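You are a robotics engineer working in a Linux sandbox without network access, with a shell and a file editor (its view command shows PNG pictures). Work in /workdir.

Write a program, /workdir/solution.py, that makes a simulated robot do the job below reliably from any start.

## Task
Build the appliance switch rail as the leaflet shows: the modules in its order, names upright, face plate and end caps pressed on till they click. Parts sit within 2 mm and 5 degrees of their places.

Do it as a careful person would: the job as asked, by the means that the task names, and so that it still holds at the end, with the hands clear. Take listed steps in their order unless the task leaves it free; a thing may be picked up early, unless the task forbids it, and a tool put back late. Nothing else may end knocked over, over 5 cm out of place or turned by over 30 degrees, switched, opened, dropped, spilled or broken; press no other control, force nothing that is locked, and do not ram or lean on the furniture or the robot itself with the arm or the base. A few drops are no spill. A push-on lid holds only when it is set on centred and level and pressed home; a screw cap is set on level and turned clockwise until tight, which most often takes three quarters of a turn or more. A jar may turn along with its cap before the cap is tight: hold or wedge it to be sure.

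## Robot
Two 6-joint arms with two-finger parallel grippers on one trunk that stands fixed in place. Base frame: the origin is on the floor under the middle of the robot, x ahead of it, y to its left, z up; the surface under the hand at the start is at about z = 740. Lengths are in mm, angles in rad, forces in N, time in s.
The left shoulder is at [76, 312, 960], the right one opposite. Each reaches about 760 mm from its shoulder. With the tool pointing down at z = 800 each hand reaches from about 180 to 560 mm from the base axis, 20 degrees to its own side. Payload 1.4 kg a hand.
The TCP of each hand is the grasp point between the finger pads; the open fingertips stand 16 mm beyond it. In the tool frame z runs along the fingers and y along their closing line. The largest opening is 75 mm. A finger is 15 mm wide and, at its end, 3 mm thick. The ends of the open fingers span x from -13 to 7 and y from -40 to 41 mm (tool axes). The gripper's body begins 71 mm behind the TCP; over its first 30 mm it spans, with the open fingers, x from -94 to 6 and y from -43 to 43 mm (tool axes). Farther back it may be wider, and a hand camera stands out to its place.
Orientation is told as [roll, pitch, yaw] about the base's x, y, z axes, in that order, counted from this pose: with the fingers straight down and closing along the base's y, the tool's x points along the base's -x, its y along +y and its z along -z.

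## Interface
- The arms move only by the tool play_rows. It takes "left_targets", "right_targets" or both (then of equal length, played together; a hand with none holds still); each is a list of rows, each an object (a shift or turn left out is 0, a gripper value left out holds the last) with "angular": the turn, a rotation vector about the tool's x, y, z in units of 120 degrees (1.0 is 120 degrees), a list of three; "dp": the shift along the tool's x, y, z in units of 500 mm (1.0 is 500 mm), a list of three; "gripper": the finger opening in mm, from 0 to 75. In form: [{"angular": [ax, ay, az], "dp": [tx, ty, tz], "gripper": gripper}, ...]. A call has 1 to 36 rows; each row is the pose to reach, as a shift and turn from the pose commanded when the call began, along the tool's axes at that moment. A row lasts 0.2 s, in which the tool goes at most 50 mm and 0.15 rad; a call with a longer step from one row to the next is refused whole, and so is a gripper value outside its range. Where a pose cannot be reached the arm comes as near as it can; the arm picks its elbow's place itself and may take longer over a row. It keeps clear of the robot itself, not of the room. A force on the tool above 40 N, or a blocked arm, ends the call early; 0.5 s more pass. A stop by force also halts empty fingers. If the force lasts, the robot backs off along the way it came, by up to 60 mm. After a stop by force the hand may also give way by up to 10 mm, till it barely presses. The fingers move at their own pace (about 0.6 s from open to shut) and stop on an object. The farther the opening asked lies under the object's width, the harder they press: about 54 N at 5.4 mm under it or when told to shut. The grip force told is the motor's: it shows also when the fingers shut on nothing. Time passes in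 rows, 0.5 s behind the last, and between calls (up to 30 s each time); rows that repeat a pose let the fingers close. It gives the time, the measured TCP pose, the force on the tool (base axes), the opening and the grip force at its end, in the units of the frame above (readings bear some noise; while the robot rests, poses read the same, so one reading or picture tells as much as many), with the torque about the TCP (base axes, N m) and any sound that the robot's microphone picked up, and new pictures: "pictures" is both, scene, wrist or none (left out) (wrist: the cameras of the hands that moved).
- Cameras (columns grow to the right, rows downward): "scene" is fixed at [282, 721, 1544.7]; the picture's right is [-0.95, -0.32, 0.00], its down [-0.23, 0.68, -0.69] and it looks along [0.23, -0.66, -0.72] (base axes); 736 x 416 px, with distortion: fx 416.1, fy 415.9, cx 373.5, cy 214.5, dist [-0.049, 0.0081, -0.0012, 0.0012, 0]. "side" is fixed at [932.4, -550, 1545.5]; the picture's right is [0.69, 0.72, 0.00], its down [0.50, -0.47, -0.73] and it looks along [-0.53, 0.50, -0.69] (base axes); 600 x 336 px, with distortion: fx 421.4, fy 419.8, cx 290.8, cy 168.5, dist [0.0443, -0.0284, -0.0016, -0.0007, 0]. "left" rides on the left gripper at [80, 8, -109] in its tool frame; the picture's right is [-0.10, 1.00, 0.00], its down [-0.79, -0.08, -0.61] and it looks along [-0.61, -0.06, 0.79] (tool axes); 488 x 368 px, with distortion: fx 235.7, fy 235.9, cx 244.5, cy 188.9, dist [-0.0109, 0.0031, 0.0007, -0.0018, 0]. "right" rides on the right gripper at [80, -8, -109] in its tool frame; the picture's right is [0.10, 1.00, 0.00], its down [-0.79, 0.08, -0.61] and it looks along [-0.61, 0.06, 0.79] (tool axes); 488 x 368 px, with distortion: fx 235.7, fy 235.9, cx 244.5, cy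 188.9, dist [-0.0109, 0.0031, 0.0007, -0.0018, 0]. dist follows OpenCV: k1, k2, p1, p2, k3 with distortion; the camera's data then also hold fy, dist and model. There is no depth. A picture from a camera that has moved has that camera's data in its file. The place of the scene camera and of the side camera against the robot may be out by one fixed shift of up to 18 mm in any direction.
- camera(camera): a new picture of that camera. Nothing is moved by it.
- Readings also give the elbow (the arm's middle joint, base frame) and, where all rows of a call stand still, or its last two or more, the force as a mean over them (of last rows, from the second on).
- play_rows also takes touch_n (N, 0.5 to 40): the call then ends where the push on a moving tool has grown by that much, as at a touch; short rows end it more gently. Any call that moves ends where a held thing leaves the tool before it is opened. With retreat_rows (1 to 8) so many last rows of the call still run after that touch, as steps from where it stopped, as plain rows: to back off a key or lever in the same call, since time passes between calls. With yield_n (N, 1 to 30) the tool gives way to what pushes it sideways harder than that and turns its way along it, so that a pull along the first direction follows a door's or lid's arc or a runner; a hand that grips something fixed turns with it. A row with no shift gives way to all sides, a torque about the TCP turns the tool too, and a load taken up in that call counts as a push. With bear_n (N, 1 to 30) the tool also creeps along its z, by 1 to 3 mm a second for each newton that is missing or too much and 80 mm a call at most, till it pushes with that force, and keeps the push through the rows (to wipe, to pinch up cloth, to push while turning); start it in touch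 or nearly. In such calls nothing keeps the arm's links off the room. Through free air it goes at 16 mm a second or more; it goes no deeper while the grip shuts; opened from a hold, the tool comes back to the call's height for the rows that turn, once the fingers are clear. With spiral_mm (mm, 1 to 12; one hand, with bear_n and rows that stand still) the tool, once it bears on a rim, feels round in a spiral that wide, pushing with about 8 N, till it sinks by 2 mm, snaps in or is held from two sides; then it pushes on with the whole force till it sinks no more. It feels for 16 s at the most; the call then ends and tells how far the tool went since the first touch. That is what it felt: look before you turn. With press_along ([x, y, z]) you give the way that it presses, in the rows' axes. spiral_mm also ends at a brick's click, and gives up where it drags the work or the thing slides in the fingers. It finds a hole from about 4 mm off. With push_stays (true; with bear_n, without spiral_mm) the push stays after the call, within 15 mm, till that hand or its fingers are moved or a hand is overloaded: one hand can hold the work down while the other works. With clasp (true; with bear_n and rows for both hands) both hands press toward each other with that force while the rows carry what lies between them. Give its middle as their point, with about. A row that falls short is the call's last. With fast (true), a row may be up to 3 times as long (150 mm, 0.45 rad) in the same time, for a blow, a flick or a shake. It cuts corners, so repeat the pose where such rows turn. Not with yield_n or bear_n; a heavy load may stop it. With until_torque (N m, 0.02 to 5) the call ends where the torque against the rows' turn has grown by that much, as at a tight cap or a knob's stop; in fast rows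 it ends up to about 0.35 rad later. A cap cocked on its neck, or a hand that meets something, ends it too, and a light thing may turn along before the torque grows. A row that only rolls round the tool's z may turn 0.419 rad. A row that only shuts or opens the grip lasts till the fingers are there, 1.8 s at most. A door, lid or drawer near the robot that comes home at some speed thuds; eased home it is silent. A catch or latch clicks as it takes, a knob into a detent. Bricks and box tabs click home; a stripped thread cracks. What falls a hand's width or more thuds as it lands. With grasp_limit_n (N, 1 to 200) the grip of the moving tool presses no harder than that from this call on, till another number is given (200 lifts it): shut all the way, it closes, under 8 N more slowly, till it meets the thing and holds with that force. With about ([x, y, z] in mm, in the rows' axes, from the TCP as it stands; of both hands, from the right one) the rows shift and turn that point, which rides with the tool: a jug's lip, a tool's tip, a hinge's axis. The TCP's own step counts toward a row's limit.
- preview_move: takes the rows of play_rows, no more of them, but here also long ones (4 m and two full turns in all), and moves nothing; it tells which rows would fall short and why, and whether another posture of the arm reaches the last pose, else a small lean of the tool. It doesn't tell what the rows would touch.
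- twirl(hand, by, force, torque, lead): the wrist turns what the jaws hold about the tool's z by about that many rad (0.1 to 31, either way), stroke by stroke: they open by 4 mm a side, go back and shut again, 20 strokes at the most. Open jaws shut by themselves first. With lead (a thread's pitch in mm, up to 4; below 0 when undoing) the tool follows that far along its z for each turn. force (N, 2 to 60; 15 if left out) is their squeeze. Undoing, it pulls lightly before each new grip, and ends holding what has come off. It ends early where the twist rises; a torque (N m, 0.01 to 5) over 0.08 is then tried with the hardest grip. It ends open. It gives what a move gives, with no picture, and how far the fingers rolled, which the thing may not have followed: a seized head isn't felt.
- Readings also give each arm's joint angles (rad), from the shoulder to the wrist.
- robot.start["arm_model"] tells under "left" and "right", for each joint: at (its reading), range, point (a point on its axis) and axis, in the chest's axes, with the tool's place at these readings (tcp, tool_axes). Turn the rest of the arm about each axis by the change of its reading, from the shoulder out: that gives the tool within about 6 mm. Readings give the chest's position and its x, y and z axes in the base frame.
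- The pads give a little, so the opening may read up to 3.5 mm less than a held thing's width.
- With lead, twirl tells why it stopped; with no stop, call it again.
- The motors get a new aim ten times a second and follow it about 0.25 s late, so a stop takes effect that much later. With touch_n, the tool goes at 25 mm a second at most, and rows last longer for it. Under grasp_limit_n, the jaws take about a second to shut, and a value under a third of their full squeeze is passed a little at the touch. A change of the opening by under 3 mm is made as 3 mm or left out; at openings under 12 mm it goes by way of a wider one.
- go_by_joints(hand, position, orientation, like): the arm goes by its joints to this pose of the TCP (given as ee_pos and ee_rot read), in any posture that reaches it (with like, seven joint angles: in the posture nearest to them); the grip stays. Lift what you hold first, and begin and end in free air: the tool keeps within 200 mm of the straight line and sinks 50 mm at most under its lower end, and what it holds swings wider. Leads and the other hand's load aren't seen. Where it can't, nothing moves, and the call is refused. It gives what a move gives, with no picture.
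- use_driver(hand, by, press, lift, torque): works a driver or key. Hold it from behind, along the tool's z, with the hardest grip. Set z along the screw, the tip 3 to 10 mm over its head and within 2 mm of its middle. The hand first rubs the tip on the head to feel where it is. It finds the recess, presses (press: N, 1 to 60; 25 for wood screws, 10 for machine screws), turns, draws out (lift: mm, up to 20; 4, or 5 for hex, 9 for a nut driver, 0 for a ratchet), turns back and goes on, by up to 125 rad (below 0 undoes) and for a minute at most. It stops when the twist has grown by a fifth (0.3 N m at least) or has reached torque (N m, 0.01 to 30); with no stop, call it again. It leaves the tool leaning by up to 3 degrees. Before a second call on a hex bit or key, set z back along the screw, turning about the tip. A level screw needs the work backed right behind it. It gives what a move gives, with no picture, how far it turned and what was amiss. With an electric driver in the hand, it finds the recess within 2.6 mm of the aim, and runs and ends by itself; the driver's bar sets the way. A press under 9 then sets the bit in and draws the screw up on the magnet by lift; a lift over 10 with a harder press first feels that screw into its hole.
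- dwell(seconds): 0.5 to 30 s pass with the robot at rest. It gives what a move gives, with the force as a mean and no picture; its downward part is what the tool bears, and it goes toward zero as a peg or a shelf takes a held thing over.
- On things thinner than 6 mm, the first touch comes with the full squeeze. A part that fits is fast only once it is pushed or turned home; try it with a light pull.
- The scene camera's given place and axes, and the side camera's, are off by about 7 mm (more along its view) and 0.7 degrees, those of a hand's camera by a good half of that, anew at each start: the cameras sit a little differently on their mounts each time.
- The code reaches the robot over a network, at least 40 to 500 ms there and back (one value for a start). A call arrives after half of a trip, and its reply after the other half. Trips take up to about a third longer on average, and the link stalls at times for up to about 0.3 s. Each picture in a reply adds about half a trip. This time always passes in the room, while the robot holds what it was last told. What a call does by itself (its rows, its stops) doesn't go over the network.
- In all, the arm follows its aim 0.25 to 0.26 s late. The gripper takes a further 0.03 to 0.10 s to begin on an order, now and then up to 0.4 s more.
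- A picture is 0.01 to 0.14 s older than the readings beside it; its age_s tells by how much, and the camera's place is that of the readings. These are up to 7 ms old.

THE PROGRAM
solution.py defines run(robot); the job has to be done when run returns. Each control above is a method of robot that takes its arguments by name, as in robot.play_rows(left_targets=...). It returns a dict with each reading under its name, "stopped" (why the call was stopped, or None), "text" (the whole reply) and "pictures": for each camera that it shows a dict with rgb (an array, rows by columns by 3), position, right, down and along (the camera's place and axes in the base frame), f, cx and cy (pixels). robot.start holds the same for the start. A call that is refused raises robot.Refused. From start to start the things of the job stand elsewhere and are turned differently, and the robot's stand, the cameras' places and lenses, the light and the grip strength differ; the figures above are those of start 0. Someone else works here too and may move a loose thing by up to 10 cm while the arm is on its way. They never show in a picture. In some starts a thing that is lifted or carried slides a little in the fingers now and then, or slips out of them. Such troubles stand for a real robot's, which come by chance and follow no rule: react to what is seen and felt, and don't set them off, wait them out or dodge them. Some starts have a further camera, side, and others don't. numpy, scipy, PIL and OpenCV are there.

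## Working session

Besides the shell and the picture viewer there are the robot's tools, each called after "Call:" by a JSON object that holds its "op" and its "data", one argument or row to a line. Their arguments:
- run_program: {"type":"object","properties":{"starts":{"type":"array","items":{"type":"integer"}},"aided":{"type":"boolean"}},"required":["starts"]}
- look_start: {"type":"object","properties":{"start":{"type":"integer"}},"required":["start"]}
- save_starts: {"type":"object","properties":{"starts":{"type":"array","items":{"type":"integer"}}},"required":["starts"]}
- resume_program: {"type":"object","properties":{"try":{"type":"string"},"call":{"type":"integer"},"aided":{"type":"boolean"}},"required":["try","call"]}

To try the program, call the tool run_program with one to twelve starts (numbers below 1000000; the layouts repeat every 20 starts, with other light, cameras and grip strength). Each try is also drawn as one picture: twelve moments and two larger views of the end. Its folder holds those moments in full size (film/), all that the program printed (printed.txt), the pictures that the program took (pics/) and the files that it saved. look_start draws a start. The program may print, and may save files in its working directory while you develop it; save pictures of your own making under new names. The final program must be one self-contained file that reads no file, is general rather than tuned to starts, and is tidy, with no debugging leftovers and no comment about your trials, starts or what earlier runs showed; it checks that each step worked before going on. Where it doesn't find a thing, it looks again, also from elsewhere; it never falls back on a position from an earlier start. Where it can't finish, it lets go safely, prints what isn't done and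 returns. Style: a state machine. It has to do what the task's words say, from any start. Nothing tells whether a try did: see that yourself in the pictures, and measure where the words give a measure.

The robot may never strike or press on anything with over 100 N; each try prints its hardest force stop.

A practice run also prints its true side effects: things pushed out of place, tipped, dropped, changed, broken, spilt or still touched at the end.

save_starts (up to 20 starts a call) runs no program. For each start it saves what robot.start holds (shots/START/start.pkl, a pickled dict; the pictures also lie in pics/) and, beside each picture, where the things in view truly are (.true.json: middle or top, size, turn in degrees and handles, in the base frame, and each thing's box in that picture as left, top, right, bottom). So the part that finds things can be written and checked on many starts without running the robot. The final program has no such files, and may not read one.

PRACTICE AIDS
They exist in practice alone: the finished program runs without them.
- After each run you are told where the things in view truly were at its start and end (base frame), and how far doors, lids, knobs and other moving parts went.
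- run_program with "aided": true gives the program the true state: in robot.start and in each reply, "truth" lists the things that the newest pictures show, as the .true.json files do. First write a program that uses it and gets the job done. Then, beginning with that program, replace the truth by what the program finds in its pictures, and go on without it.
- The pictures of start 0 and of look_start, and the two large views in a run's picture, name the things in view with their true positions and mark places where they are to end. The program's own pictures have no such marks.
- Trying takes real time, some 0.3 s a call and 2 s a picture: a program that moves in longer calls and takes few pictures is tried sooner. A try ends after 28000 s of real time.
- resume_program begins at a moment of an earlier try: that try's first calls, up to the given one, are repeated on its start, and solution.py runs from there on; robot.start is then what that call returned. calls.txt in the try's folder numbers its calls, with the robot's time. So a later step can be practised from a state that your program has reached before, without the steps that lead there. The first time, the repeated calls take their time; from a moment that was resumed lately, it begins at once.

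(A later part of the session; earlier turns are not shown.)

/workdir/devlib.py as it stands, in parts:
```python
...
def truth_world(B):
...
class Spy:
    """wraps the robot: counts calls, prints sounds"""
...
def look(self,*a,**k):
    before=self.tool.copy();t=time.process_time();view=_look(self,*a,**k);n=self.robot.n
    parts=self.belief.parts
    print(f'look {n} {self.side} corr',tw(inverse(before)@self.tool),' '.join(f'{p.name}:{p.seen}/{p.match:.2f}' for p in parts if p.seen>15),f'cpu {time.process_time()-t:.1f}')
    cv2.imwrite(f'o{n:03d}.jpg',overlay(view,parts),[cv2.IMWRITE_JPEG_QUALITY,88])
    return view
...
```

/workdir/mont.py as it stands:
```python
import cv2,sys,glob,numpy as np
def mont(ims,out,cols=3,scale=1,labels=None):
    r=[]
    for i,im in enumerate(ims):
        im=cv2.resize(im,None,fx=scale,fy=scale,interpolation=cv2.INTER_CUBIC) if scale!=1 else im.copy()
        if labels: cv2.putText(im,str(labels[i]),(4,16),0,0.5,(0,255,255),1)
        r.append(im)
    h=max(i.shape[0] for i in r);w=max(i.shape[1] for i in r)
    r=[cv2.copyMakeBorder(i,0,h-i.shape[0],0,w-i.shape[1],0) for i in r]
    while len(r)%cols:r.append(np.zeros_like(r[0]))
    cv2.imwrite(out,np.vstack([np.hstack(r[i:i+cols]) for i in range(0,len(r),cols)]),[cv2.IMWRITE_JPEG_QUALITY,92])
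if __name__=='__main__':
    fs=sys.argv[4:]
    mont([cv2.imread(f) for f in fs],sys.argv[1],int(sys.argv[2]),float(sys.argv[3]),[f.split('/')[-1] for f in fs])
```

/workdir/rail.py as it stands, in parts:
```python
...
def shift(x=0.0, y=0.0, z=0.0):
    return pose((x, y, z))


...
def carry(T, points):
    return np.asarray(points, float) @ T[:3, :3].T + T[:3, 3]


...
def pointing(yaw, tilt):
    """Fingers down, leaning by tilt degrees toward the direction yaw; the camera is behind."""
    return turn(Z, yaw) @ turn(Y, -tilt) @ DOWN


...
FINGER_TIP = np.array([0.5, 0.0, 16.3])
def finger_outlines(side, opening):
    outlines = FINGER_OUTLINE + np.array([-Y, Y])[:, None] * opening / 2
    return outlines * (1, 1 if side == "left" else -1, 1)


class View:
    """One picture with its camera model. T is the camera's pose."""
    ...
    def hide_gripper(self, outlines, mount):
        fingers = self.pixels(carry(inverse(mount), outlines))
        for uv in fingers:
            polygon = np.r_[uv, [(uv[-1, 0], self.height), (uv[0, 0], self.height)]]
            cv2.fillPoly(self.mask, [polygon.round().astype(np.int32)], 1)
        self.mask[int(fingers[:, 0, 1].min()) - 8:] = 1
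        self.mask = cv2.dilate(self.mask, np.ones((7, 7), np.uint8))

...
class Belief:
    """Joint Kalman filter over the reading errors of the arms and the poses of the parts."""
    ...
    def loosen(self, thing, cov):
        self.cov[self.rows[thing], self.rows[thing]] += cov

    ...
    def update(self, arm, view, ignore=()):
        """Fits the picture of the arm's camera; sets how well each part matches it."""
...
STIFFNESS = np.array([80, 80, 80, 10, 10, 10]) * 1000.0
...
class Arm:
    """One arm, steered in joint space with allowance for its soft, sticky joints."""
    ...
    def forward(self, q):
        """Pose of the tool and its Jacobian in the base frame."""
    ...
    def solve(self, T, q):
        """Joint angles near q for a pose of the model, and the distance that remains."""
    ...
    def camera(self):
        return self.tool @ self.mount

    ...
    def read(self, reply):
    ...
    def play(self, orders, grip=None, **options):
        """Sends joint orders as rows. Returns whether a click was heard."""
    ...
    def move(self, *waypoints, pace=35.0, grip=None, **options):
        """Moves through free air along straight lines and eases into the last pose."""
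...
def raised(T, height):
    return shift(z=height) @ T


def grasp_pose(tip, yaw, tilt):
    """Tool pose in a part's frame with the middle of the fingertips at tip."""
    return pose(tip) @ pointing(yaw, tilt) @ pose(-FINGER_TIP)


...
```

```bash
cd /workdir; cut -c1-330 runs/007_start1/printed.txt | head -48; ls runs/007_start1; python3 mont.py v/m.jpg 2 0.8 runs/007_start1/o0{11,23,27,29}.jpg
```

```text
look 2 left corr [ 2.8  5.7  4.6 -1.   5.6 -2. ] board:126/0.99 trough:611/0.89 grid:888/0.95 plate:757/0.95 fuse1:163/0.91 blue:157/0.88 fuse2:160/0.79 yellow:159/0.91 capL:120/0.96 cpu 0.9
look 4 left corr [-1.5  3.7  3.4 -0.2  0.5  0.1] board:77/1.00 trough:436/0.90 grid:860/0.97 plate:732/0.92 fuse1:107/0.91 yellow:56/1.00 cpu 0.2
look 6 left corr [ 1.1 -0.3  0.7 -0.1  0.1  0.1] board:73/0.96 trough:167/0.96 grid:860/0.98 plate:707/0.93 cpu 0.1
look 8 left corr [ 0.2 -2.4 -0.3  0.1 -0.   0.2] board:40/1.00 trough:181/0.97 grid:824/0.92 plate:516/0.91 cpu 0.1
look 10 left corr [ 0.5 -0.7  0.   0.1  0.   0. ] board:39/1.00 trough:175/0.97 grid:829/0.93 plate:531/0.92 cpu 0.1
look 12 left corr [-1.6  2.5  0.6 -0.1 -0.  -0.2] board:35/1.00 trough:163/1.00 grid:622/0.98 plate:362/0.96 cpu 0.1
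opening 59.8 held [-0.2 -0.   0.9  0.  -0.  -0. ] time_s: 21.5
left_ee_pos: [562.4, 29.2, 794.7]
left_ee_rot: [-0.042, -0.661, 0.002]
left_ft_force: [-2.4, 2.3, 0.9]
left_mean force: [-1.32, 1.07, 0.9]
left_ft_torque: [-0.01, 0.03, -0.04]
left_grip_width: 59.8
left_gripper_force: 58.9
left_joint angles: [0.546, 0.951, 0.0, 1.267, 0.318, 1.859, 0.442]
left_elbow: [261.0, 177.9, 1113.0]
right_ee_pos: [312.6, -108.3, 977.4]
right_ee_rot: [-0.004, 0.012, 0.004]
right_ft_force: [0.4, -0.1, 0.2]
right_mean force: [-0.21, -0.16, -0.17]
right_ft_torque: [0.02, 0.01, 0.0]
right_grip_width: 74.9
right_gripper_force: 0.1
right_joint angles: [0.571, 0.323, 0.0, 1.461, 1.37, 1.566, 0.569]
right_elbow: [146.9, -244.0, 1210.0]
left joints allow a turn about the tool's z of: [2.443, -1.571]
chest position: [0.2, 0.0, 960.0]
chest axes: [[1.0, 0.0, 0.0], [0.0, 1.0, 0.0], [0.0, 0.0, 1.0]]
look 15 left corr [-0.8 -0.1  2.  -0.   0.5 -0. ] board:19/1.00 trough:188/0.52 grid:738/0.97 plate:192/0.79 cpu 0.1
held [ 0.3  0.   0.9 -0.   0.1 -0.3] {'name': 'module grid', 'centre': [565.0, 49.0, 793.0], 'size': [250.0, 47.0, 16.0], 'yaw': -90.0, 'tilt': 1, 'foot_top_z': [783.0, 803.0]}
look 17 left corr [ 2.2  2.  -0.2 -0.2 -0.4 -0. ] board:51/1.00 trough:390/0.98 grid:737/0.97 plate:71/0.82 cpu 0.1
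held [ 0.2  0.1  0.9 -0.   0.1 -0.3] {'name': 'module grid', 'centre': [481.0, 47.0, 827.0], 'size': [250.0, 47.0, 16.0], 'yaw': -90.0, 'tilt': 0, 'foot_top_z': [818.0, 835.0]}
CHECKPOINT a after call 17
look 19 left corr [-0.8 -0.1  0.9  0.1 -0.1 -0.1] board:55/0.98 trough:262/0.77 grid:738/0.92 cpu 0.1
look 21 left corr [ 1.1  0.1  0.7 -0.   0.  -0. ] board:53/0.98 trough:261/0.82 grid:738/0.91 cpu 0.1
look 23 left corr [ 0.  -0.1  0.1  0.   0.   0. ] board:55/1.00 trough:268/0.81 grid:738/0.93 cpu 0.1
hover [ 1.4 -2.5 10.2 -0.6 -7.7 -0.1] corner [ 2.  -2.5  5.6] F [ 0.2 -0.2 -2.1] {'name': 'module grid', 'centre': [484.0, 42.0, 804.0], 'size': [250.0, 47.0, 16.0], 'yaw': -90.0, 'tilt': 8, 'foot_top_z': [791.0, 816.0]}
look 25 left corr [-1.2 -0.3 -1.5  0.2 -0.8  0.1] board:55/0.67 trough:247/0.57 grid:636/0.92 plate:77/0.73 cpu 0.1
down [ 1.9 -1.9  2.3 -0.9 -8.6 -0.2] corner [ 2.8 -1.9 -3.1] F [-0.7  0.8  2. ] {'name': 'module grid', 'centre': [485.0, 42.0, 796.0], 'size': [250.0, 47.0, 16.0], 'yaw': -91.0, 'tilt': 8, 'foot_top_z': [783.0, 809.0]}
look 27 left corr [ 0.2 -0.9  0.9  0.3 -0.1  0.1] board:59/0.78 trough:241/0.63 grid:622/0.96 plate:173/0.72 cpu 0.1
slid [-0.1 -0.3  0.3 -1.8 -8.2  0.1] corner [ 0.3 -0.5 -7. ] F [ 2.5 -0.8  0.2] {'name': 'module grid', 'centre': [482.0, 44.0, 794.0], 'size': [250.0, 47.0, 16.0], 'yaw': -90.0, 'tilt': 8, 'foot_top_z': [780.0, 808.0]}
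look 29 left corr [-1.8  2.5 -3.2 -0.5 -0.  -0.1] board:107/0.75 trough:136/0.74 grid:624/0.95 plate:406/0.87 cpu 0.1
level [-2.3 -1.7 -1.8 -0.9  0.6  0.2] corner [-2.7 -1.8 -3.5] F [-2.3  3.1  6.7] {'name': 'module grid', 'centre': [484.0, 43.0, 792.0], 'size': [250.0, 47.0, 16.0], 'yaw': -90.0, 'tilt': 1, 'foot_top_z': [782.0, 803.0]}
look 31 left corr [-0.1  0.1 -1.1 -0.3 -0.2  0.3] board:108/0.18 trough:23/0.13 grid:738/0.85 plate:401/0.40 cpu 0.1
12 [-4.7 -3.5 -5.6 -1.4  1.2  0. ] corner [-4.8 -3.5 -8.2] F [-3.7  3.6 13.7] {'name': 'module grid', 'centre': [484.0, 42.0, 790.0], 'size': [250.0, 47.0, 16.0], 'yaw': -90.0, 'tilt': 2, 'foot_top_z': [778.0, 803.0]}
look 33 left corr [ 2.6 -0.7 -1.8 -0.2  0.4  0.3] board:106/0.16 trough:58/0.10 grid:738/0.85 plate:403/0.34 green:17/0.29 cpu 0.1
20 [-10.3  -5.1  -8.8  -1.2   2.4  -0.4] corner [ -9.4  -4.9 -10.4] F [-4.5  3.5 21.4] {'name': 'module grid', 'centre': [484.0, 42.0, 790.0], 'size': [250.0, 47.0, 16.0], 'yaw': -90.0, 'tilt': 2, 'foot_top_z': [778.0, 803.0]}
   [call 34 ] STOPPED stopped in row 10 (left hand): the arm was blocked; the commanded pose is now the measured one
calls.txt
ck_a.pkl
film
film.png
o002.jpg
o004.jpg
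o006.jpg
o008.jpg
o010.jpg
o012.jpg
o015.jpg
o017.jpg
o019.jpg
o021.jpg
o023.jpg
o025.jpg
o027.jpg
o029.jpg
o031.jpg
o033.jpg
pics
printed.txt
solution.py[ WARN:0@0.007] global loadsave.cpp:275 findDecoder imread_('runs/007_start1/o011.jpg'): can't open/read file: check file path/integrity
Traceback (most recent call last):
  File "/workdir/mont.py", line 14, in <module>
    mont([cv2.imread(f) for f in fs],sys.argv[1],int(sys.argv[2]),float(sys.argv[3]),[f.split('/')[-1] for f in fs])
    ~~~~^^^^^^^^^^^^^^^^^^^^^^^^^^^^^^^^^^^^^^^^^^^^^^^^^^^^^^^^^^^^^^^^^^^^^^^^^^^^^^^^^^^^^^^^^^^^^^^^^^^^^^^^^^^^
  File "/workdir/mont.py", line 5, in mont
    im=cv2.resize(im,None,fx=scale,fy=scale,interpolation=cv2.INTER_CUBIC) if scale!=1 else im.copy()
       ~~~~~~~~~~^^^^^^^^^^^^^^^^^^^^^^^^^^^^^^^^^^^^^^^^^^^^^^^^^^^^^^^^^
cv2.error: OpenCV(4.12.0) /io/opencv/modules/imgproc/src/resize.cpp:4208: error: (-215:Assertion failed) !ssize.empty() in function 'resize'
```

```bash
cd /workdir; python3 mont.py v/m.jpg 2 0.8 runs/007_start1/o0{12,23,27,29}.jpg
```

```text
(no output)
```

View /workdir/v/m.jpg

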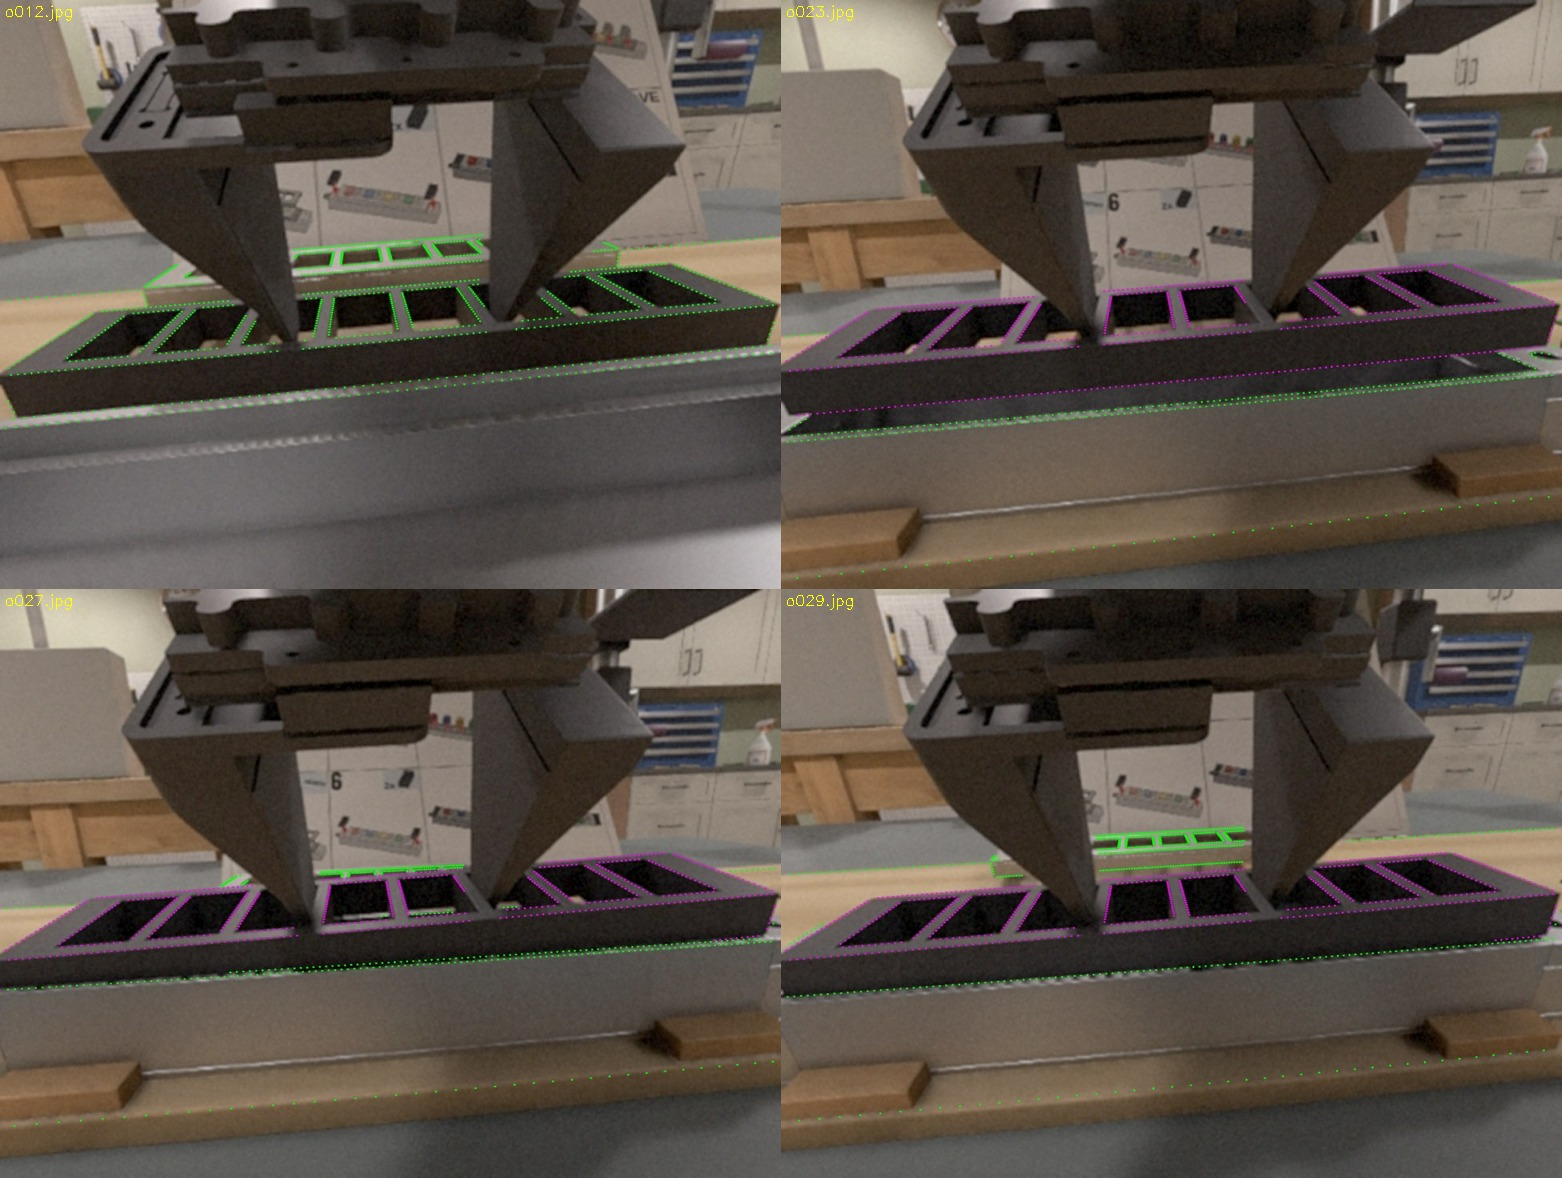

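```bash
cd /workdir; cat > solution.py <<'E'
import sys;sys.path.insert(0,'/workdir')
from devlib import *
def run(robot):
    robot=Spy(robot);B=Belief();L,R=A=[Arm(robot,s,B) for s in('left','right')];P=truth_world(B)
    L.move(shift(470,200,1000)@pointing(0,10));L.look()
    L.move(shift(540,200,900)@pointing(-90,20),grip=0);L.look()
    T0=grasp_pose((545,215,752),-90,20)
    L.move(raised(T0,40));L.look()
    log=[];err0=None
    def rec(tag):
        nonlocal err0
        view=View(robot.camera(camera='left')['pictures']['left']);view.hide_gripper(finger_outlines('left',L.opening),L.mount)
        B.loosen(L,np.diag(np.r_[np.zeros(15),[4]*3,[.02]*3]**2));B.update(L,view)
        log.append(dict(tag=tag,q=L.q.copy(),o=L.ordered.copy(),T=L.tool.copy(),F=L.force.copy(),M=np.array(L.reply['left_ft_torque']),m=P['trough'].match))
    D=L.lag.copy();q0=L.ordered.copy()
    for j in range(6):
        for a in(1,-1,1):
            e=np.zeros(6);e[j]=a*(D[j]+.02)
            L.play([(L.ordered+q0+e)/2,q0+e,q0+e]);rec(('j',j,a))
        L.play([q0])
    L.move(raised(T0,10));L.look();L.move(T0,pace=5);L.look()
    T0=L.tool.copy();q=L.q.copy();J=L.forward(q)[1];tip=T0[:3,:3]@FINGER_TIP
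    for F in[(0,0,-2),(0,0,-5),(0,0,-8),(0,0,-12),(0,0,-16),(3,0,-16),(-3,0,-16),(0,3,-16),(0,-3,-16),(0,0,-12),(0,0,-8),(0,0,-4),(0,0,0),(0,0,3)]:
        F=np.array(F,float);o=q+L.sag+J.T@np.r_[F,np.cross(tip,F)]/STIFFNESS
        L.play(list(np.linspace(L.ordered,o,5)[1:])+[o]);rec(('F',F))
    pickle.dump((log,[a for a in [L.zero,L.limits,L.pivots,L.axes,L.zero_tool]]),open('log.pkl','wb'))
    L.move(raised(T0,3),pace=5)
    for n in(10,20,30):
        r=robot.play_rows(left_targets=[{'dp':[0,0,0]}]*10,bear_n=n,press_along=list(L.reading[:3,:3].T@-Z));L.read(r);print(n,r['text'][:520]);rec(('bear',n));print(carry(L.tool,FINGER_TIP))
E
```

```text
(no output)
```

Call:
{"op": "run_program", "data": {
  "starts": [1,8]
}}

```text
start 1: the program ran to its end; ended at 128 s after 87 calls; force stops 0; side effects: rail board is still touched; picture: runs/008_start1/film.png
truly, at the start (base frame, mm): module grid middle [571.0, 45.0, 768.0], turned -90.0 degrees; red hob module middle [493.0, -225.0, 774.0], turned -90.0 degrees; white fuse module middle [493.0, 250.0, 774.0], turned -90.0 degrees; blue fridge module middle [568.0, 415.0, 774.0], turned -90.0 degrees; white fuse module middle [493.0, 380.0, 774.0], turned -90.0 degrees; yellow hood module middle [493.0, 315.0, 774.0], turned -90.0 degrees; white fuse module middle [568.0, -325.0, 774.0], turned -90.0 degrees; green washer module middle [493.0, -160.0, 774.0], turned -90.0 degrees; white fuse module middle [493.0, -290.0, 774.0], turned -90.0 degrees; face plate middle [656.0, 45.0, 767.0], turned -90.0 degrees; end cap middle [493.0, 445.0, 766.0], turned -90.0 degrees; end cap middle [493.0, -355.0, 766.0], turned -90.0 degrees; aluminium trough middle [484.0, 56.0, 769.0],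 turned -90.0 degrees; switch kit board middle [568.0, 45.0, 751.0], turned -90.0 degrees
truly, at the end (base frame, mm): module grid middle [571.0, 45.0, 768.0], turned -90.0 degrees; red hob module middle [493.0, -225.0, 774.0], turned -90.0 degrees; white fuse module middle [493.0, 250.0, 774.0], turned -90.0 degrees; blue fridge module middle [568.0, 415.0, 774.0], turned -90.0 degrees; white fuse module middle [493.0, 380.0, 774.0], turned -90.0 degrees; yellow hood module middle [493.0, 315.0, 774.0], turned -90.0 degrees; white fuse module middle [568.0, -325.0, 774.0], turned -90.0 degrees; green washer module middle [493.0, -160.0, 774.0], turned -90.0 degrees; white fuse module middle [493.0, -290.0, 774.0], turned -90.0 degrees; face plate middle [656.0, 45.0, 767.0], turned -90.0 degrees; end cap middle [493.0, 445.0, 766.0], turned -90.0 degrees; end cap middle [493.0, -355.0, 766.0], turned -90.0 degrees; switch kit board middle [568.0, 45.0, 751.0], turned -90.0 degrees; aluminium trough middle [484.0, 55.0, 769.0], turned -90.0 degrees; switch rail leaflet middle [813.0, -9.0, 873.0], turned -89.0 degrees
look 2 left corr [ 2.8  5.7  4.4 -1.   5.6 -1.9] board:132/0.98 trough:612/0.86 grid:888/0.95 plate:750/0.96 fuse1:163/0.88 blue:157/0.87 fuse2:160/0.86 yellow:159/0.90 capL:120/0.90 cpu 0.9
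look 4 left corr [ 5.7  5.9 -1.9  1.1 -0.1 -0.6] board:67/0.99 trough:395/0.84 grid:606/0.94 plate:823/0.90 fuse1:54/0.94 cpu 0.3
look 6 left corr [-1.9 -0.4  0.8  0.1  0.   0.5] board:25/0.32 trough:193/0.27 grid:170/0.54 plate:708/0.39 fuse1:156/0.53 cpu 0.1
look 50 left corr [ 1.2  0.9 -1.5 -0.1 -0.1 -0.2] board:16/1.00 trough:140/0.83 grid:73/0.95 plate:417/0.83 fuse1:160/0.72 yellow:21/0.86 cpu 0.1
look 52 left corr [-0.3  0.2 -0.3 -0.  -0.  -0. ] trough:104/0.77 grid:66/0.94 plate:356/0.90 fuse1:159/0.69 yellow:18/0.72 cpu 0.1
10 time_s: 119.1
left_ee_pos: [552.3, 212.4, 773.3]
left_ee_rot: [0.138, -0.356, -1.651]
left_ft_force: [-1.8, 0.1, 8.1]
left_mean force: [-0.63, 0.15, 3.91]
left_ft_torque: [0.04, 0.08, -0.04]
left_grip_width: 0.0
left_gripper_force: 43.5
left_joint angles: [0.147, 0.934, 0.0, 1.288, 0.749, 1.229, -1.45]
left_elbow: [289.9, 266.0, 1116.8]
right_ee_pos: [312.6, -108.3, 977.4]
right_ee_rot: [-0.004, 0.012, 0.004]
right_ft_force: [1.2, 0.5, 0.2]
right_mean force: [-0.02, -0.07, 0.21]
right_ft_torque: [0.02, -0.01, 0.02]
[547.3 214.3 755.3]
20 time_s: 123.1
left_ee_pos: [552.9, 212.0, 770.0]
left_ee_rot: [0.134, -0.361, -1.642]
left_ft_force: [-7.0, 2.0, 18.4]
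left_mean force: [-4.58, 1.13, 14.89]
left_ft_torque: [0.06, 0.21, 0.0]
left_grip_width: 0.0
left_gripper_force: 43.6
left_joint angles: [0.145, 0.942, 0.0, 1.286, 0.74, 1.223, -1.442]
left_elbow: [290.9, 266.0, 1115.1]
right_ee_pos: [312.6, -108.3, 977.4]
right_ee_rot: [-0.004, 0.012, 0.004]
right_ft_force: [0.2, -0.1, 0.2]
right_mean force: [-0.12, 0.05, 0.06]
right_ft_torque: [0.02, 0.02, 0.0]
r
[547.3 214.2 755.2]
30 time_s: 127.1
left_ee_pos: [553.6, 211.3, 766.8]
left_ee_rot: [0.121, -0.373, -1.62]
left_ft_force: [-9.7, 2.1, 27.2]
left_mean force: [-8.85, 1.97, 25.19]
left_ft_torque: [0.1, 0.31, -0.01]
left_grip_width: 0.0
left_gripper_force: 43.4
left_joint angles: [0.143, 0.96, 0.0, 1.265, 0.75, 1.213, -1.424]
left_elbow: [294.1, 265.9, 1111.0]
right_ee_pos: [312.6, -108.3, 977.4]
right_ee_rot: [-0.004, 0.012, 0.004]
right_ft_force: [0.8, 0.6, 1.3]
right_mean force: [0.02, -0.05, -0.3]
right_ft_torque: [0.01, -0.01, 0.02]
r
[547.4 214.1 755.2]

start 8: the program ran to its end; ended at 114 s after 87 calls; force stops 0; side effects: rail board is still touched; picture: runs/008_start8/film.png
truly, at the start (base frame, mm): module grid middle [571.0, 45.0, 768.0], turned -90.0 degrees; red hob module middle [493.0, -225.0, 774.0], turned -90.0 degrees; white fuse module middle [493.0, 250.0, 774.0], turned -90.0 degrees; blue fridge module middle [568.0, 415.0, 774.0], turned -90.0 degrees; white fuse module middle [493.0, 380.0, 774.0], turned -90.0 degrees; yellow hood module middle [493.0, 315.0, 774.0], turned -90.0 degrees; white fuse module middle [568.0, -325.0, 774.0], turned -90.0 degrees; green washer module middle [493.0, -160.0, 774.0], turned -90.0 degrees; white fuse module middle [493.0, -290.0, 774.0], turned -90.0 degrees; face plate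 middle [656.0, 45.0, 767.0], turned -90.0 degrees; end cap middle [493.0, 445.0, 766.0], turned -90.0 degrees; end cap middle [493.0, -355.0, 766.0], turned -90.0 degrees; aluminium trough middle [484.0, 56.0, 769.0], turned -90.0 degrees; switch kit board middle [568.0, 45.0, 751.0], turned -90.0 degrees
truly, at the end (base frame, mm): module grid middle [571.0, 45.0, 768.0], turned -90.0 degrees; red hob module middle [493.0, -225.0, 774.0], turned -90.0 degrees; white fuse module middle [493.0, 250.0, 774.0], turned -90.0 degrees; blue fridge module middle [568.0, 415.0, 774.0], turned -90.0 degrees; white fuse module middle [493.0, 380.0, 774.0], turned -90.0 degrees; yellow hood module middle [493.0, 315.0, 774.0], turned -90.0 degrees; white fuse module middle [568.0, -325.0, 774.0], turned -90.0 degrees; green washer module middle [493.0, -160.0, 774.0], turned -90.0 degrees; white fuse module middle [493.0, -290.0, 774.0], turned -90.0 degrees; face plate middle [656.0, 45.0, 767.0], turned -90.0 degrees; end cap middle [493.0, 445.0, 766.0], turned -90.0 degrees; end cap middle [493.0, -355.0, 766.0], turned -90.0 degrees; switch kit board middle [568.0, 45.0, 751.0], turned -90.0 degrees; aluminium trough middle [484.0, 55.0, 769.0], turned -90.0 degrees; switch rail leaflet middle [864.0, 147.0, 873.0], turned -93.0 degrees
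look 2 left corr [ 0.4 -0.3 -1.1 -0.5  1.   1. ] board:192/0.99 trough:693/0.88 grid:888/0.93 plate:671/0.93 fuse1:165/0.88 blue:158/0.85 fuse2:162/0.80 yellow:159/0.82 green:18/1.00 capL:120/0.96 cpu 0.6
look 4 left corr [ 1.9  2.8 -0.8 -0.1  0.2 -0.1] board:60/1.00 trough:453/0.87 grid:510/0.96 plate:823/0.91 fuse1:54/0.89 cpu 0.4
look 6 left corr [ 0.2  0.  -0.  -0.1 -0.   0. ] board:34/0.91 trough:223/0.94 grid:132/0.94 plate:635/0.94 fuse1:155/0.86 cpu 0.1
look 50 left corr [ 1.4  0.4 -1.1 -0.1  0.  -0.2] board:18/1.00 trough:115/0.94 grid:56/0.96 plate:319/0.90 fuse1:158/0.78 yellow:41/0.88 cpu 0.1
look 52 left corr [ 0.1 -0.1 -0.5 -0.   0.1 -0. ] board:18/1.00 trough:95/0.88 grid:42/0.98 plate:287/0.87 fuse1:159/0.79 yellow:40/0.93 cpu 0.1
10 time_s: 105.8
left_ee_pos: [551.9, 219.6, 768.4]
left_ee_rot: [0.04, -0.365, -1.564]
left_ft_force: [-1.8, -0.4, 7.4]
left_mean force: [-0.67, 0.03, 3.33]
left_ft_torque: [0.04, 0.05, -0.05]
left_grip_width: 0.0
left_gripper_force: 36.7
left_joint angles: [0.127, 1.019, 0.0, 1.136, 0.892, 1.215, -1.412]
left_elbow: [303.0, 269.1, 1097.9]
right_ee_pos: [306.9, -130.8, 977.8]
right_ee_rot: [0.011, -0.007, -0.003]
right_ft_force: [0.1, -0.5, 0.3]
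right_mean force: [-0.13, -0.1, -0.02]
right_ft_torque: [0.01, 0.02, -0.
[552.5 214.5 755. ]
20 time_s: 109.5
left_ee_pos: [552.2, 219.7, 766.4]
left_ee_rot: [0.038, -0.369, -1.554]
left_ft_force: [-6.4, 1.2, 17.7]
left_mean force: [-4.64, 0.98, 14.41]
left_ft_torque: [0.06, 0.1, -0.03]
left_grip_width: 0.0
left_gripper_force: 37.1
left_joint angles: [0.126, 1.025, 0.0, 1.138, 0.885, 1.213, -1.401]
left_elbow: [304.2, 269.0, 1097.0]
right_ee_pos: [306.9, -130.8, 977.8]
right_ee_rot: [0.011, -0.007, -0.003]
right_ft_force: [1.0, -0.4, -0.3]
right_mean force: [-0.1, 0.05, -0.04]
right_ft_torque: [0.02, 0.01, -0
[552.6 214.5 755. ]
30 time_s: 113.2
left_ee_pos: [552.7, 219.0, 764.4]
left_ee_rot: [0.022, -0.379, -1.526]
left_ft_force: [-9.4, 2.6, 27.6]
left_mean force: [-9.38, 2.2, 25.13]
left_ft_torque: [0.08, 0.15, -0.06]
left_grip_width: 0.0
left_gripper_force: 37.3
left_joint angles: [0.124, 1.04, 0.0, 1.114, 0.897, 1.201, -1.382]
left_elbow: [305.9, 270.1, 1094.1]
right_ee_pos: [306.9, -130.8, 977.8]
right_ee_rot: [0.011, -0.007, -0.003]
right_ft_force: [1.4, -0.3, -0.6]
right_mean force: [-0.12, 0.07, 0.03]
right_ft_torque: [-0.01, 0.03, 0.
[552.9 214.6 755. ]
```

```bash
cd /workdir; cat > a1.py <<'E'
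from devlib import *
for s in(1,8):
    log,(z,lim,pv,ax,zt)=pickle.load(open(f'runs/008_start{s}/log.pkl','rb'))
    a=Arm.__new__(Arm);a.zero,a.limits,a.pivots,a.axes,a.zero_tool=z,lim,pv,ax,zt
    d0=None
    for e in log:
        qt=a.solve(e['T'],e['q'])[0];d=(qt-e['q'])*1000
        if d0 is None or (e['tag'][0]=='F' and e['tag'][1][2]==-2):d0=d;print('base',d0)
        T,J=a.forward(e['q']);tau=J.T@np.r_[e['F'],e['M']*1000]/1000
        print(str(e['tag'][1:])[-22:].ljust(22),'true-read',d-d0,'cmd-read',(e['o']-e['q'])*1000,*(['F',e['F'],'tip',carry(e['T'],FINGER_TIP)] if e['tag'][0]=='F' else []),'%.2f'%e['m'])
E
python3 a1.py
```

```text
base [ -18.8  100.3 -175.9  180.8   -2.7   27.3]
(0, 1)                 true-read [0. 0. 0. 0. 0. 0.] cmd-read [ 3.3  8.2 -0.7 -4.4  1.9 -3.3] 0.80
(0, -1)                true-read [ 7.3  4.  -8.1  7.  -1.8  1.4] cmd-read [-0.8  7.1 -3.7  6.3  0.   1.8] 0.82
(0, 1)                 true-read [ 1.  -0.2  1.9  0.1 -0.4 -0.3] cmd-read [  3.2   6.  -10.6   9.4   1.8  -3.1] 0.73
(1, 1)                 true-read [ 5.7 -1.3 -1.3  2.8 -2.2 -0.3] cmd-read [ -2.8  25.3 -14.2  10.1   1.2  -2.5] 0.78
(1, -1)                true-read [ 5.1  4.1 -1.7  0.  -2.6  0.6] cmd-read [ -3.4 -14.8 -13.4   1.5  -0.3  -0.9] 0.77
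(1, 1)                 true-read [ 6.7 -1.6 -1.3  1.8 -0.6  1.5] cmd-read [-0.7 19.4 -7.1  1.5  2.   0.1] 0.77
(2, 1)                 true-read [ 6.7 -1.5  4.1 -2.5 -1.2  0.7] cmd-read [ -0.2 -10.   -0.6   1.8   2.   -1. ] 0.82
(2, -1)                true-read [ 6.8  4.6 -7.4  3.7 -1.9  1.5] cmd-read [  0.2  -3.  -13.5  -0.8  -0.2   0.1] 0.80
(2, 1)                 true-read [ 5.9  0.3 -0.3  0.7 -1.3  0.7] cmd-read [ 0.6 -7.6  7.6 -4.3  0.7 -0.7] 0.84
(3, 1)                 true-read [ 5.   1.7 -1.3  0.1 -1.4 -0.1] cmd-read [ 0.2 -5.2 -1.8  0.5  1.8 -1.3] 0.82
(3, -1)                true-read [ 5.2  1.6 -3.6  4.1 -1.2  0.4] cmd-read [ 0.3 -4.6  2.4 -5.8  1.2 -0.5] 0.81
(3, 1)                 true-read [ 6.   1.3 -2.   1.4 -1.  -0. ] cmd-read [ 1.1 -4.6  1.   5.6  1.2 -1.5] 0.77
(4, 1)                 true-read [ 4.5  0.5 -0.4 -0.7 -2.5  0.9] cmd-read [-0.3 -4.7 -3.4 -0.9  6.7 -0.1] 0.86
(4, -1)                true-read [ 2.4  2.  -3.1  2.  -1.4 -1.3] cmd-read [ -2.2  -3.6  -5.8  -2.3 -11.7  -1.5] 0.82
(4, 1)                 true-read [ 5.3 -0.   3.3 -2.9 -1.3  1.2] cmd-read [ 0.2 -4.3 -6.5  4.3  7.7  1.3] 0.76
(5, 1)                 true-read [ 6.   2.6 -3.3  1.7 -0.1  0. ] cmd-read [ 1.  -2.2 -1.3 -1.1 -6.4  5.9] 0.85
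(5, -1)                true-read [ 3.4  1.1 -0.9  0.8 -0.5  0.5] cmd-read [ -1.8  -3.3  -2.4   4.3  -5.  -13.1] 0.79
(5, 1)                 true-read [ 4.6  1.3 -1.8  1.5  0.7 -0.9] cmd-read [-0.6 -3.1 -2.5 -1.1 -2.3  4.7] 0.83
base [ -16.6   92.2 -168.3  180.9   -2.2   27.1]
ray([ 0.,  0., -2.]),) true-read [0. 0. 0. 0. 0. 0.] cmd-read [ 1.5 14.2  0.6  7.2  3.1 -1.2] F [-1.5  0.2  1.2] tip [543.8 214.8 755.2] 0.78
ray([ 0.,  0., -5.]),) true-read [-0.3 -3.7  2.6 -0.1  0.1  0.2] cmd-read [ 0.8 27.4 15.1 15.2  8.   0.3] F [ 1.8 -0.2  5.5] tip [543.8 214.9 755.2] 0.77
ray([ 0.,  0., -8.]),) true-read [-0.3 -4.8  1.2  0.1 -2.2 -0. ] cmd-read [ 0.9 46.8 18.6 29.8 11.8  2.1] F [ 2.3 -0.1  8. ] tip [543.8 214.8 755.2] 0.83
([  0.,   0., -12.]),) true-read [ 0.7 -6.9 -1.7  0.8 -1.6 -2.8] cmd-read [ 1.9 67.9 30.6 41.7 19.7  2.7] F [ 1.5 -0.1 10.3] tip [543.8 214.9 755.2] 0.82
([  0.,   0., -16.]),) true-read [ -0.7 -12.8   4.   -3.2  -2.6  -1.3] cmd-read [ 0.1 91.4 38.6 60.5 25.5  6.8] F [ 3.2  0.6 14.7] tip [543.8 214.9 755.2] 0.85
([  3.,   0., -16.]),) true-read [  2.1 -10.4   1.    5.5  -4.3  -0.6] cmd-read [ -1.1  81.6  31.9 -16.1  31.7  -5.4] F [-2.3  0.1 13.9] tip [543.8 214.9 755.2] 0.77
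([ -3.,   0., -16.]),) true-read [ -3.2 -13.1   2.4  -5.6  -0.6  -2.6] cmd-read [  0.6  93.9  59.4 126.2  16.8  20.1] F [ 2.4  0.1 13.8] tip [543.7 214.9 755.1] 0.77
([  0.,   3., -16.]),) true-read [ -2.6  -7.7  -6.8  10.3 -15.6 -19.4] cmd-read [-12.5  87.5  51.   60.6  74.5  10.5] F [ 2.7 -3.  14.9] tip [543.8 217.5 755.6] 0.47
([  0.,  -3., -16.]),) true-read [ -5.2 -10.9   1.2   1.    2.   -5. ] cmd-read [ 13.4  89.2  39.7  47.1 -26.7   6.2] F [ 1.9  3.2 13.9] tip [543.8 214.9 755.2] 0.86
([  0.,   0., -12.]),) true-read [ 2.2 -8.3  0.6 -2.3  0.1 -1.4] cmd-read [ 2.3 69.  28.2 42.3 18.2  7.3] F [ 0.1 -1.2 10.7] tip [543.8 214.9 755.2] 0.82
ray([ 0.,  0., -8.]),) true-read [ 1.3 -2.9 -2.7  3.1 -1.  -1. ] cmd-read [ 1.7 43.7 24.6 22.5 10.5  6.3] F [1.9 0.4 6.9] tip [543.7 214.9 755.2] 0.78
ray([ 0.,  0., -4.]),) true-read [ 0.1 -0.9 -0.9  1.4 -1.5 -0.4] cmd-read [ 0.6 22.3 12.3  8.4  2.9  5.5] F [ 0.4 -0.2  4.5] tip [543.8 214.9 755.2] 0.79
(array([0., 0., 0.]),) true-read [ 1.3  3.6 -5.   4.4 -1.1 -1.9] cmd-read [ 1.9  2.3 -3.9 -3.1 -2.1  1.8] F [-1.  -0.4 -0.2] tip [543.6 214.6 755.3] 0.77
(array([0., 0., 3.]),) true-read [ 0.8  5.2 -3.9  2.7 -0.5 -0.4] cmd-read [  1.5 -11.  -11.3   6.2  -5.3   1. ] F [0.9 1.3 0.2] tip [550.  213.3 757.2] 0.82
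base [ -1.8  13.2 -27.5  28.3  11.3 -10.8]
(0, 1)                 true-read [0. 0. 0. 0. 0. 0.] cmd-read [  5.8  14.6 -10.3   5.8  -0.3  -3.9] 0.92
(0, -1)                true-read [ 5.  -0.7  0.5 -2.1 -2.   1.2] cmd-read [  0.1  13.6 -11.6   3.   -0.6   2.3] 0.93
(0, 1)                 true-read [ 0.8 -0.4  0.1 -0.9 -1.9 -1. ] cmd-read [  3.6  13.8 -12.    2.5  -0.5  -1.1] 0.92
(1, 1)                 true-read [ 5.3 -2.8  3.4 -4.1 -3.5  0.5] cmd-read [-2.2 12.8 -8.2  2.6 -1.   1.1] 0.93
(1, -1)                true-read [ 5.9 -0.4  3.3 -3.7 -1.8  0.3] cmd-read [  0.7 -11.3  -4.5  -0.8  -0.4   1.8] 0.88
(1, 1)                 true-read [ 5.2 -1.7  1.8 -3.7 -3.8  1.7] cmd-read [  1.3  15.2 -10.7   3.9  -1.2   3. ] 0.90
(2, 1)                 true-read [ 3.7 -1.9  4.3 -5.3 -3.5  0.3] cmd-read [ 0.2 -8.9 -2.5  6.  -0.6  1.7] 0.91
(2, -1)                true-read [ 5.1 -0.6  3.7 -4.3 -1.6 -0.1] cmd-read [  1.3  -6.2 -11.2   4.2  -0.7   0.8] 0.88
(2, 1)                 true-read [ 4.  -1.3  2.9 -3.2 -3.  -0.8] cmd-read [ 0.5 -7.4  6.3 -0.2 -1.2  0.4] 0.86
(3, 1)                 true-read [ 2.7 -0.2  1.3 -3.7 -3.1 -0.9] cmd-read [-0.8 -5.6 -5.6  7.3 -0.9 -2.3] 0.89
(3, -1)                true-read [ 2.1 -3.   6.8 -6.9 -3.2 -0.6] cmd-read [-1.5 -7.3 -4.5 -0.4 -1.6 -2.3] 0.93
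(3, 1)                 true-read [ 4.3 -0.1  0.7 -3.  -3.  -0.7] cmd-read [ 1.2 -3.9 -7.6  5.5 -0.6 -1.5] 0.89
(4, 1)                 true-read [ 3.3 -0.6  2.  -3.3 -4.1 -0.7] cmd-read [ 0.  -4.4 -4.1 -0.2  7.7 -1.2] 0.96
(4, -1)                true-read [ 3.7 -0.   0.  -0.5 -1.2 -0.4] cmd-read [ 0.8 -4.  -5.4  3.3 -8.6 -0.9] 0.94
(4, 1)                 true-read [ 2.1 -2.2  5.4 -5.8 -4.1 -1. ] cmd-read [-1.  -5.   0.2  0.6  5.1 -1.8] 0.92
(5, 1)                 true-read [ 2.9 -1.   2.7 -3.9 -1.7  0.3] cmd-read [-0.2 -4.2 -3.3  2.4 -4.1  9.6] 0.89
(5, -1)                true-read [ 3.7 -2.6  5.5 -5.6 -1.4  0.7] cmd-read [ 0.7 -5.  -2.6  3.9 -2.5 -4.9] 0.94
(5, 1)                 true-read [ 3.4 -1.3  3.5 -4.3 -3.5 -0.4] cmd-read [ 0.4 -4.1 -5.2 -0.8 -3.2  5.4] 0.90
base [  0.5   9.2 -22.5  24.2   9.4 -10.8]
ray([ 0.,  0., -2.]),) true-read [0. 0. 0. 0. 0. 0.] cmd-read [ 2.  11.2  3.8 -1.   1.1 -2.6] F [1.8 0.  2.8] tip [545.  215.6 754.9] 0.91
ray([ 0.,  0., -5.]),) true-read [-1.  -2.5  1.5 -0.5 -0.3  0.1] cmd-read [ 0.8 27.9 11.7  3.4  6.8 -1.7] F [ 0.1 -0.1  4.8] tip [545.  215.6 754.9] 0.87
ray([ 0.,  0., -8.]),) true-read [ 0.1 -2.5 -1.5  2.   0.2 -0.6] cmd-read [ 1.8 45.3 18.6  7.8 13.5 -2.4] F [-2.   0.   6.7] tip [545.  215.7 754.9] 0.91
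([  0.,   0., -12.]),) true-read [-1.9 -5.1  1.9 -1.3 -3.5 -0.3] cmd-read [-0.2 67.4 31.9  9.8 18.5 -1.7] F [ 0.8 -1.1 12. ] tip [545.  215.7 754.9] 0.88
([  0.,   0., -16.]),) true-read [ 0.1 -7.2  0.7  1.1 -3.2 -0.1] cmd-read [ 1.6 82.3 56.   3.7 27.2  0.3] F [ 1.6 -0.6 16.2] tip [545.1 215.7 754.9] 0.91
([  3.,   0., -16.]),) true-read [ 1.1 -7.5  3.9  1.1 -5.8  0.9] cmd-read [ -0.8  77.4  40.4 -68.   32.2 -14.1] F [-3.1  1.  14.6] tip [545.  215.7 754.9] 0.92
([ -3.,   0., -16.]),) true-read [-0.8 -7.1  0.2 -7.1 -2.3 -1.7] cmd-read [ 3.9 93.9 60.6 80.1 20.1  9.9] F [ 4.6 -0.9 15.6] tip [545.  215.7 754.9] 0.91
([  0.,   3., -16.]),) true-read [ 4.8 -7.4  1.8 -5.3 -7.5  0.6] cmd-read [-13.6  86.2  53.2  12.9  73.9  -0.8] F [-1.6 -3.2 14.1] tip [545.  215.7 754.9] 0.85
([  0.,  -3., -16.]),) true-read [ 13.7   3.2 -11.1  15.2  22.2  -9.1] cmd-read [ 14.   91.2  37.    9.8 -26.5  -3.3] F [ 0.8  2.9 16. ] tip [542.9 210.9 752.9] 0.69
([  0.,   0., -12.]),) true-read [ 1.7 -4.1 -1.1  0.6 -1.7  0.1] cmd-read [ 1.6 66.2 33.7  7.1 15.8  0.8] F [-1.7  0.8 10.6] tip [545.  215.7 754.9] 0.87
ray([ 0.,  0., -8.]),) true-read [-0.3 -1.9 -2.6  2.1 -0.1  0. ] cmd-read [-0.1 40.3 28.8 -2.4  9.1 -0.6] F [-2.8  0.7  6.6] tip [545.  215.6 754.9] 0.88
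ray([ 0.,  0., -4.]),) true-read [-1.3 -1.  -1.   1.7 -0.6 -1.3] cmd-read [-1.1 24.   5.4  5.2  0.3 -2.1] F [0.2 0.5 2.4] tip [545.  215.6 754.9] 0.84
(array([0., 0., 0.]),) true-read [-0.3  2.2 -2.1  2.6  0.3 -1.8] cmd-read [ 0.1  4.8 -7.4  9.7 -6.1 -2.4] F [ 1.2 -0.3  1.1] tip [547.3 215.1 755.7] 0.88
(array([0., 0., 3.]),) true-read [ 1.2  3.7 -4.6  4.2 -0.6 -1.4] cmd-read [  1.7 -10.4 -15.4   8.4  -5.2  -2.7] F [-1.5  0.1 -0.1] tip [548.4 213.4 757.3] 0.80
```

```bash
cd /workdir; tail -7 runs/008_start1/calls.txt | cut -c1-600; tail -3 runs/007_start1/calls.txt | cut -c1-400
```

```text
81 116.0 s play_rows
82 119.1 s play_rows
83 119.6 s camera
84 123.1 s play_rows
85 123.6 s camera
86 127.1 s play_rows
87 127.6 s camera
32 54.4 s play_rows
33 54.9 s camera
34 58.7 s play_rows
```

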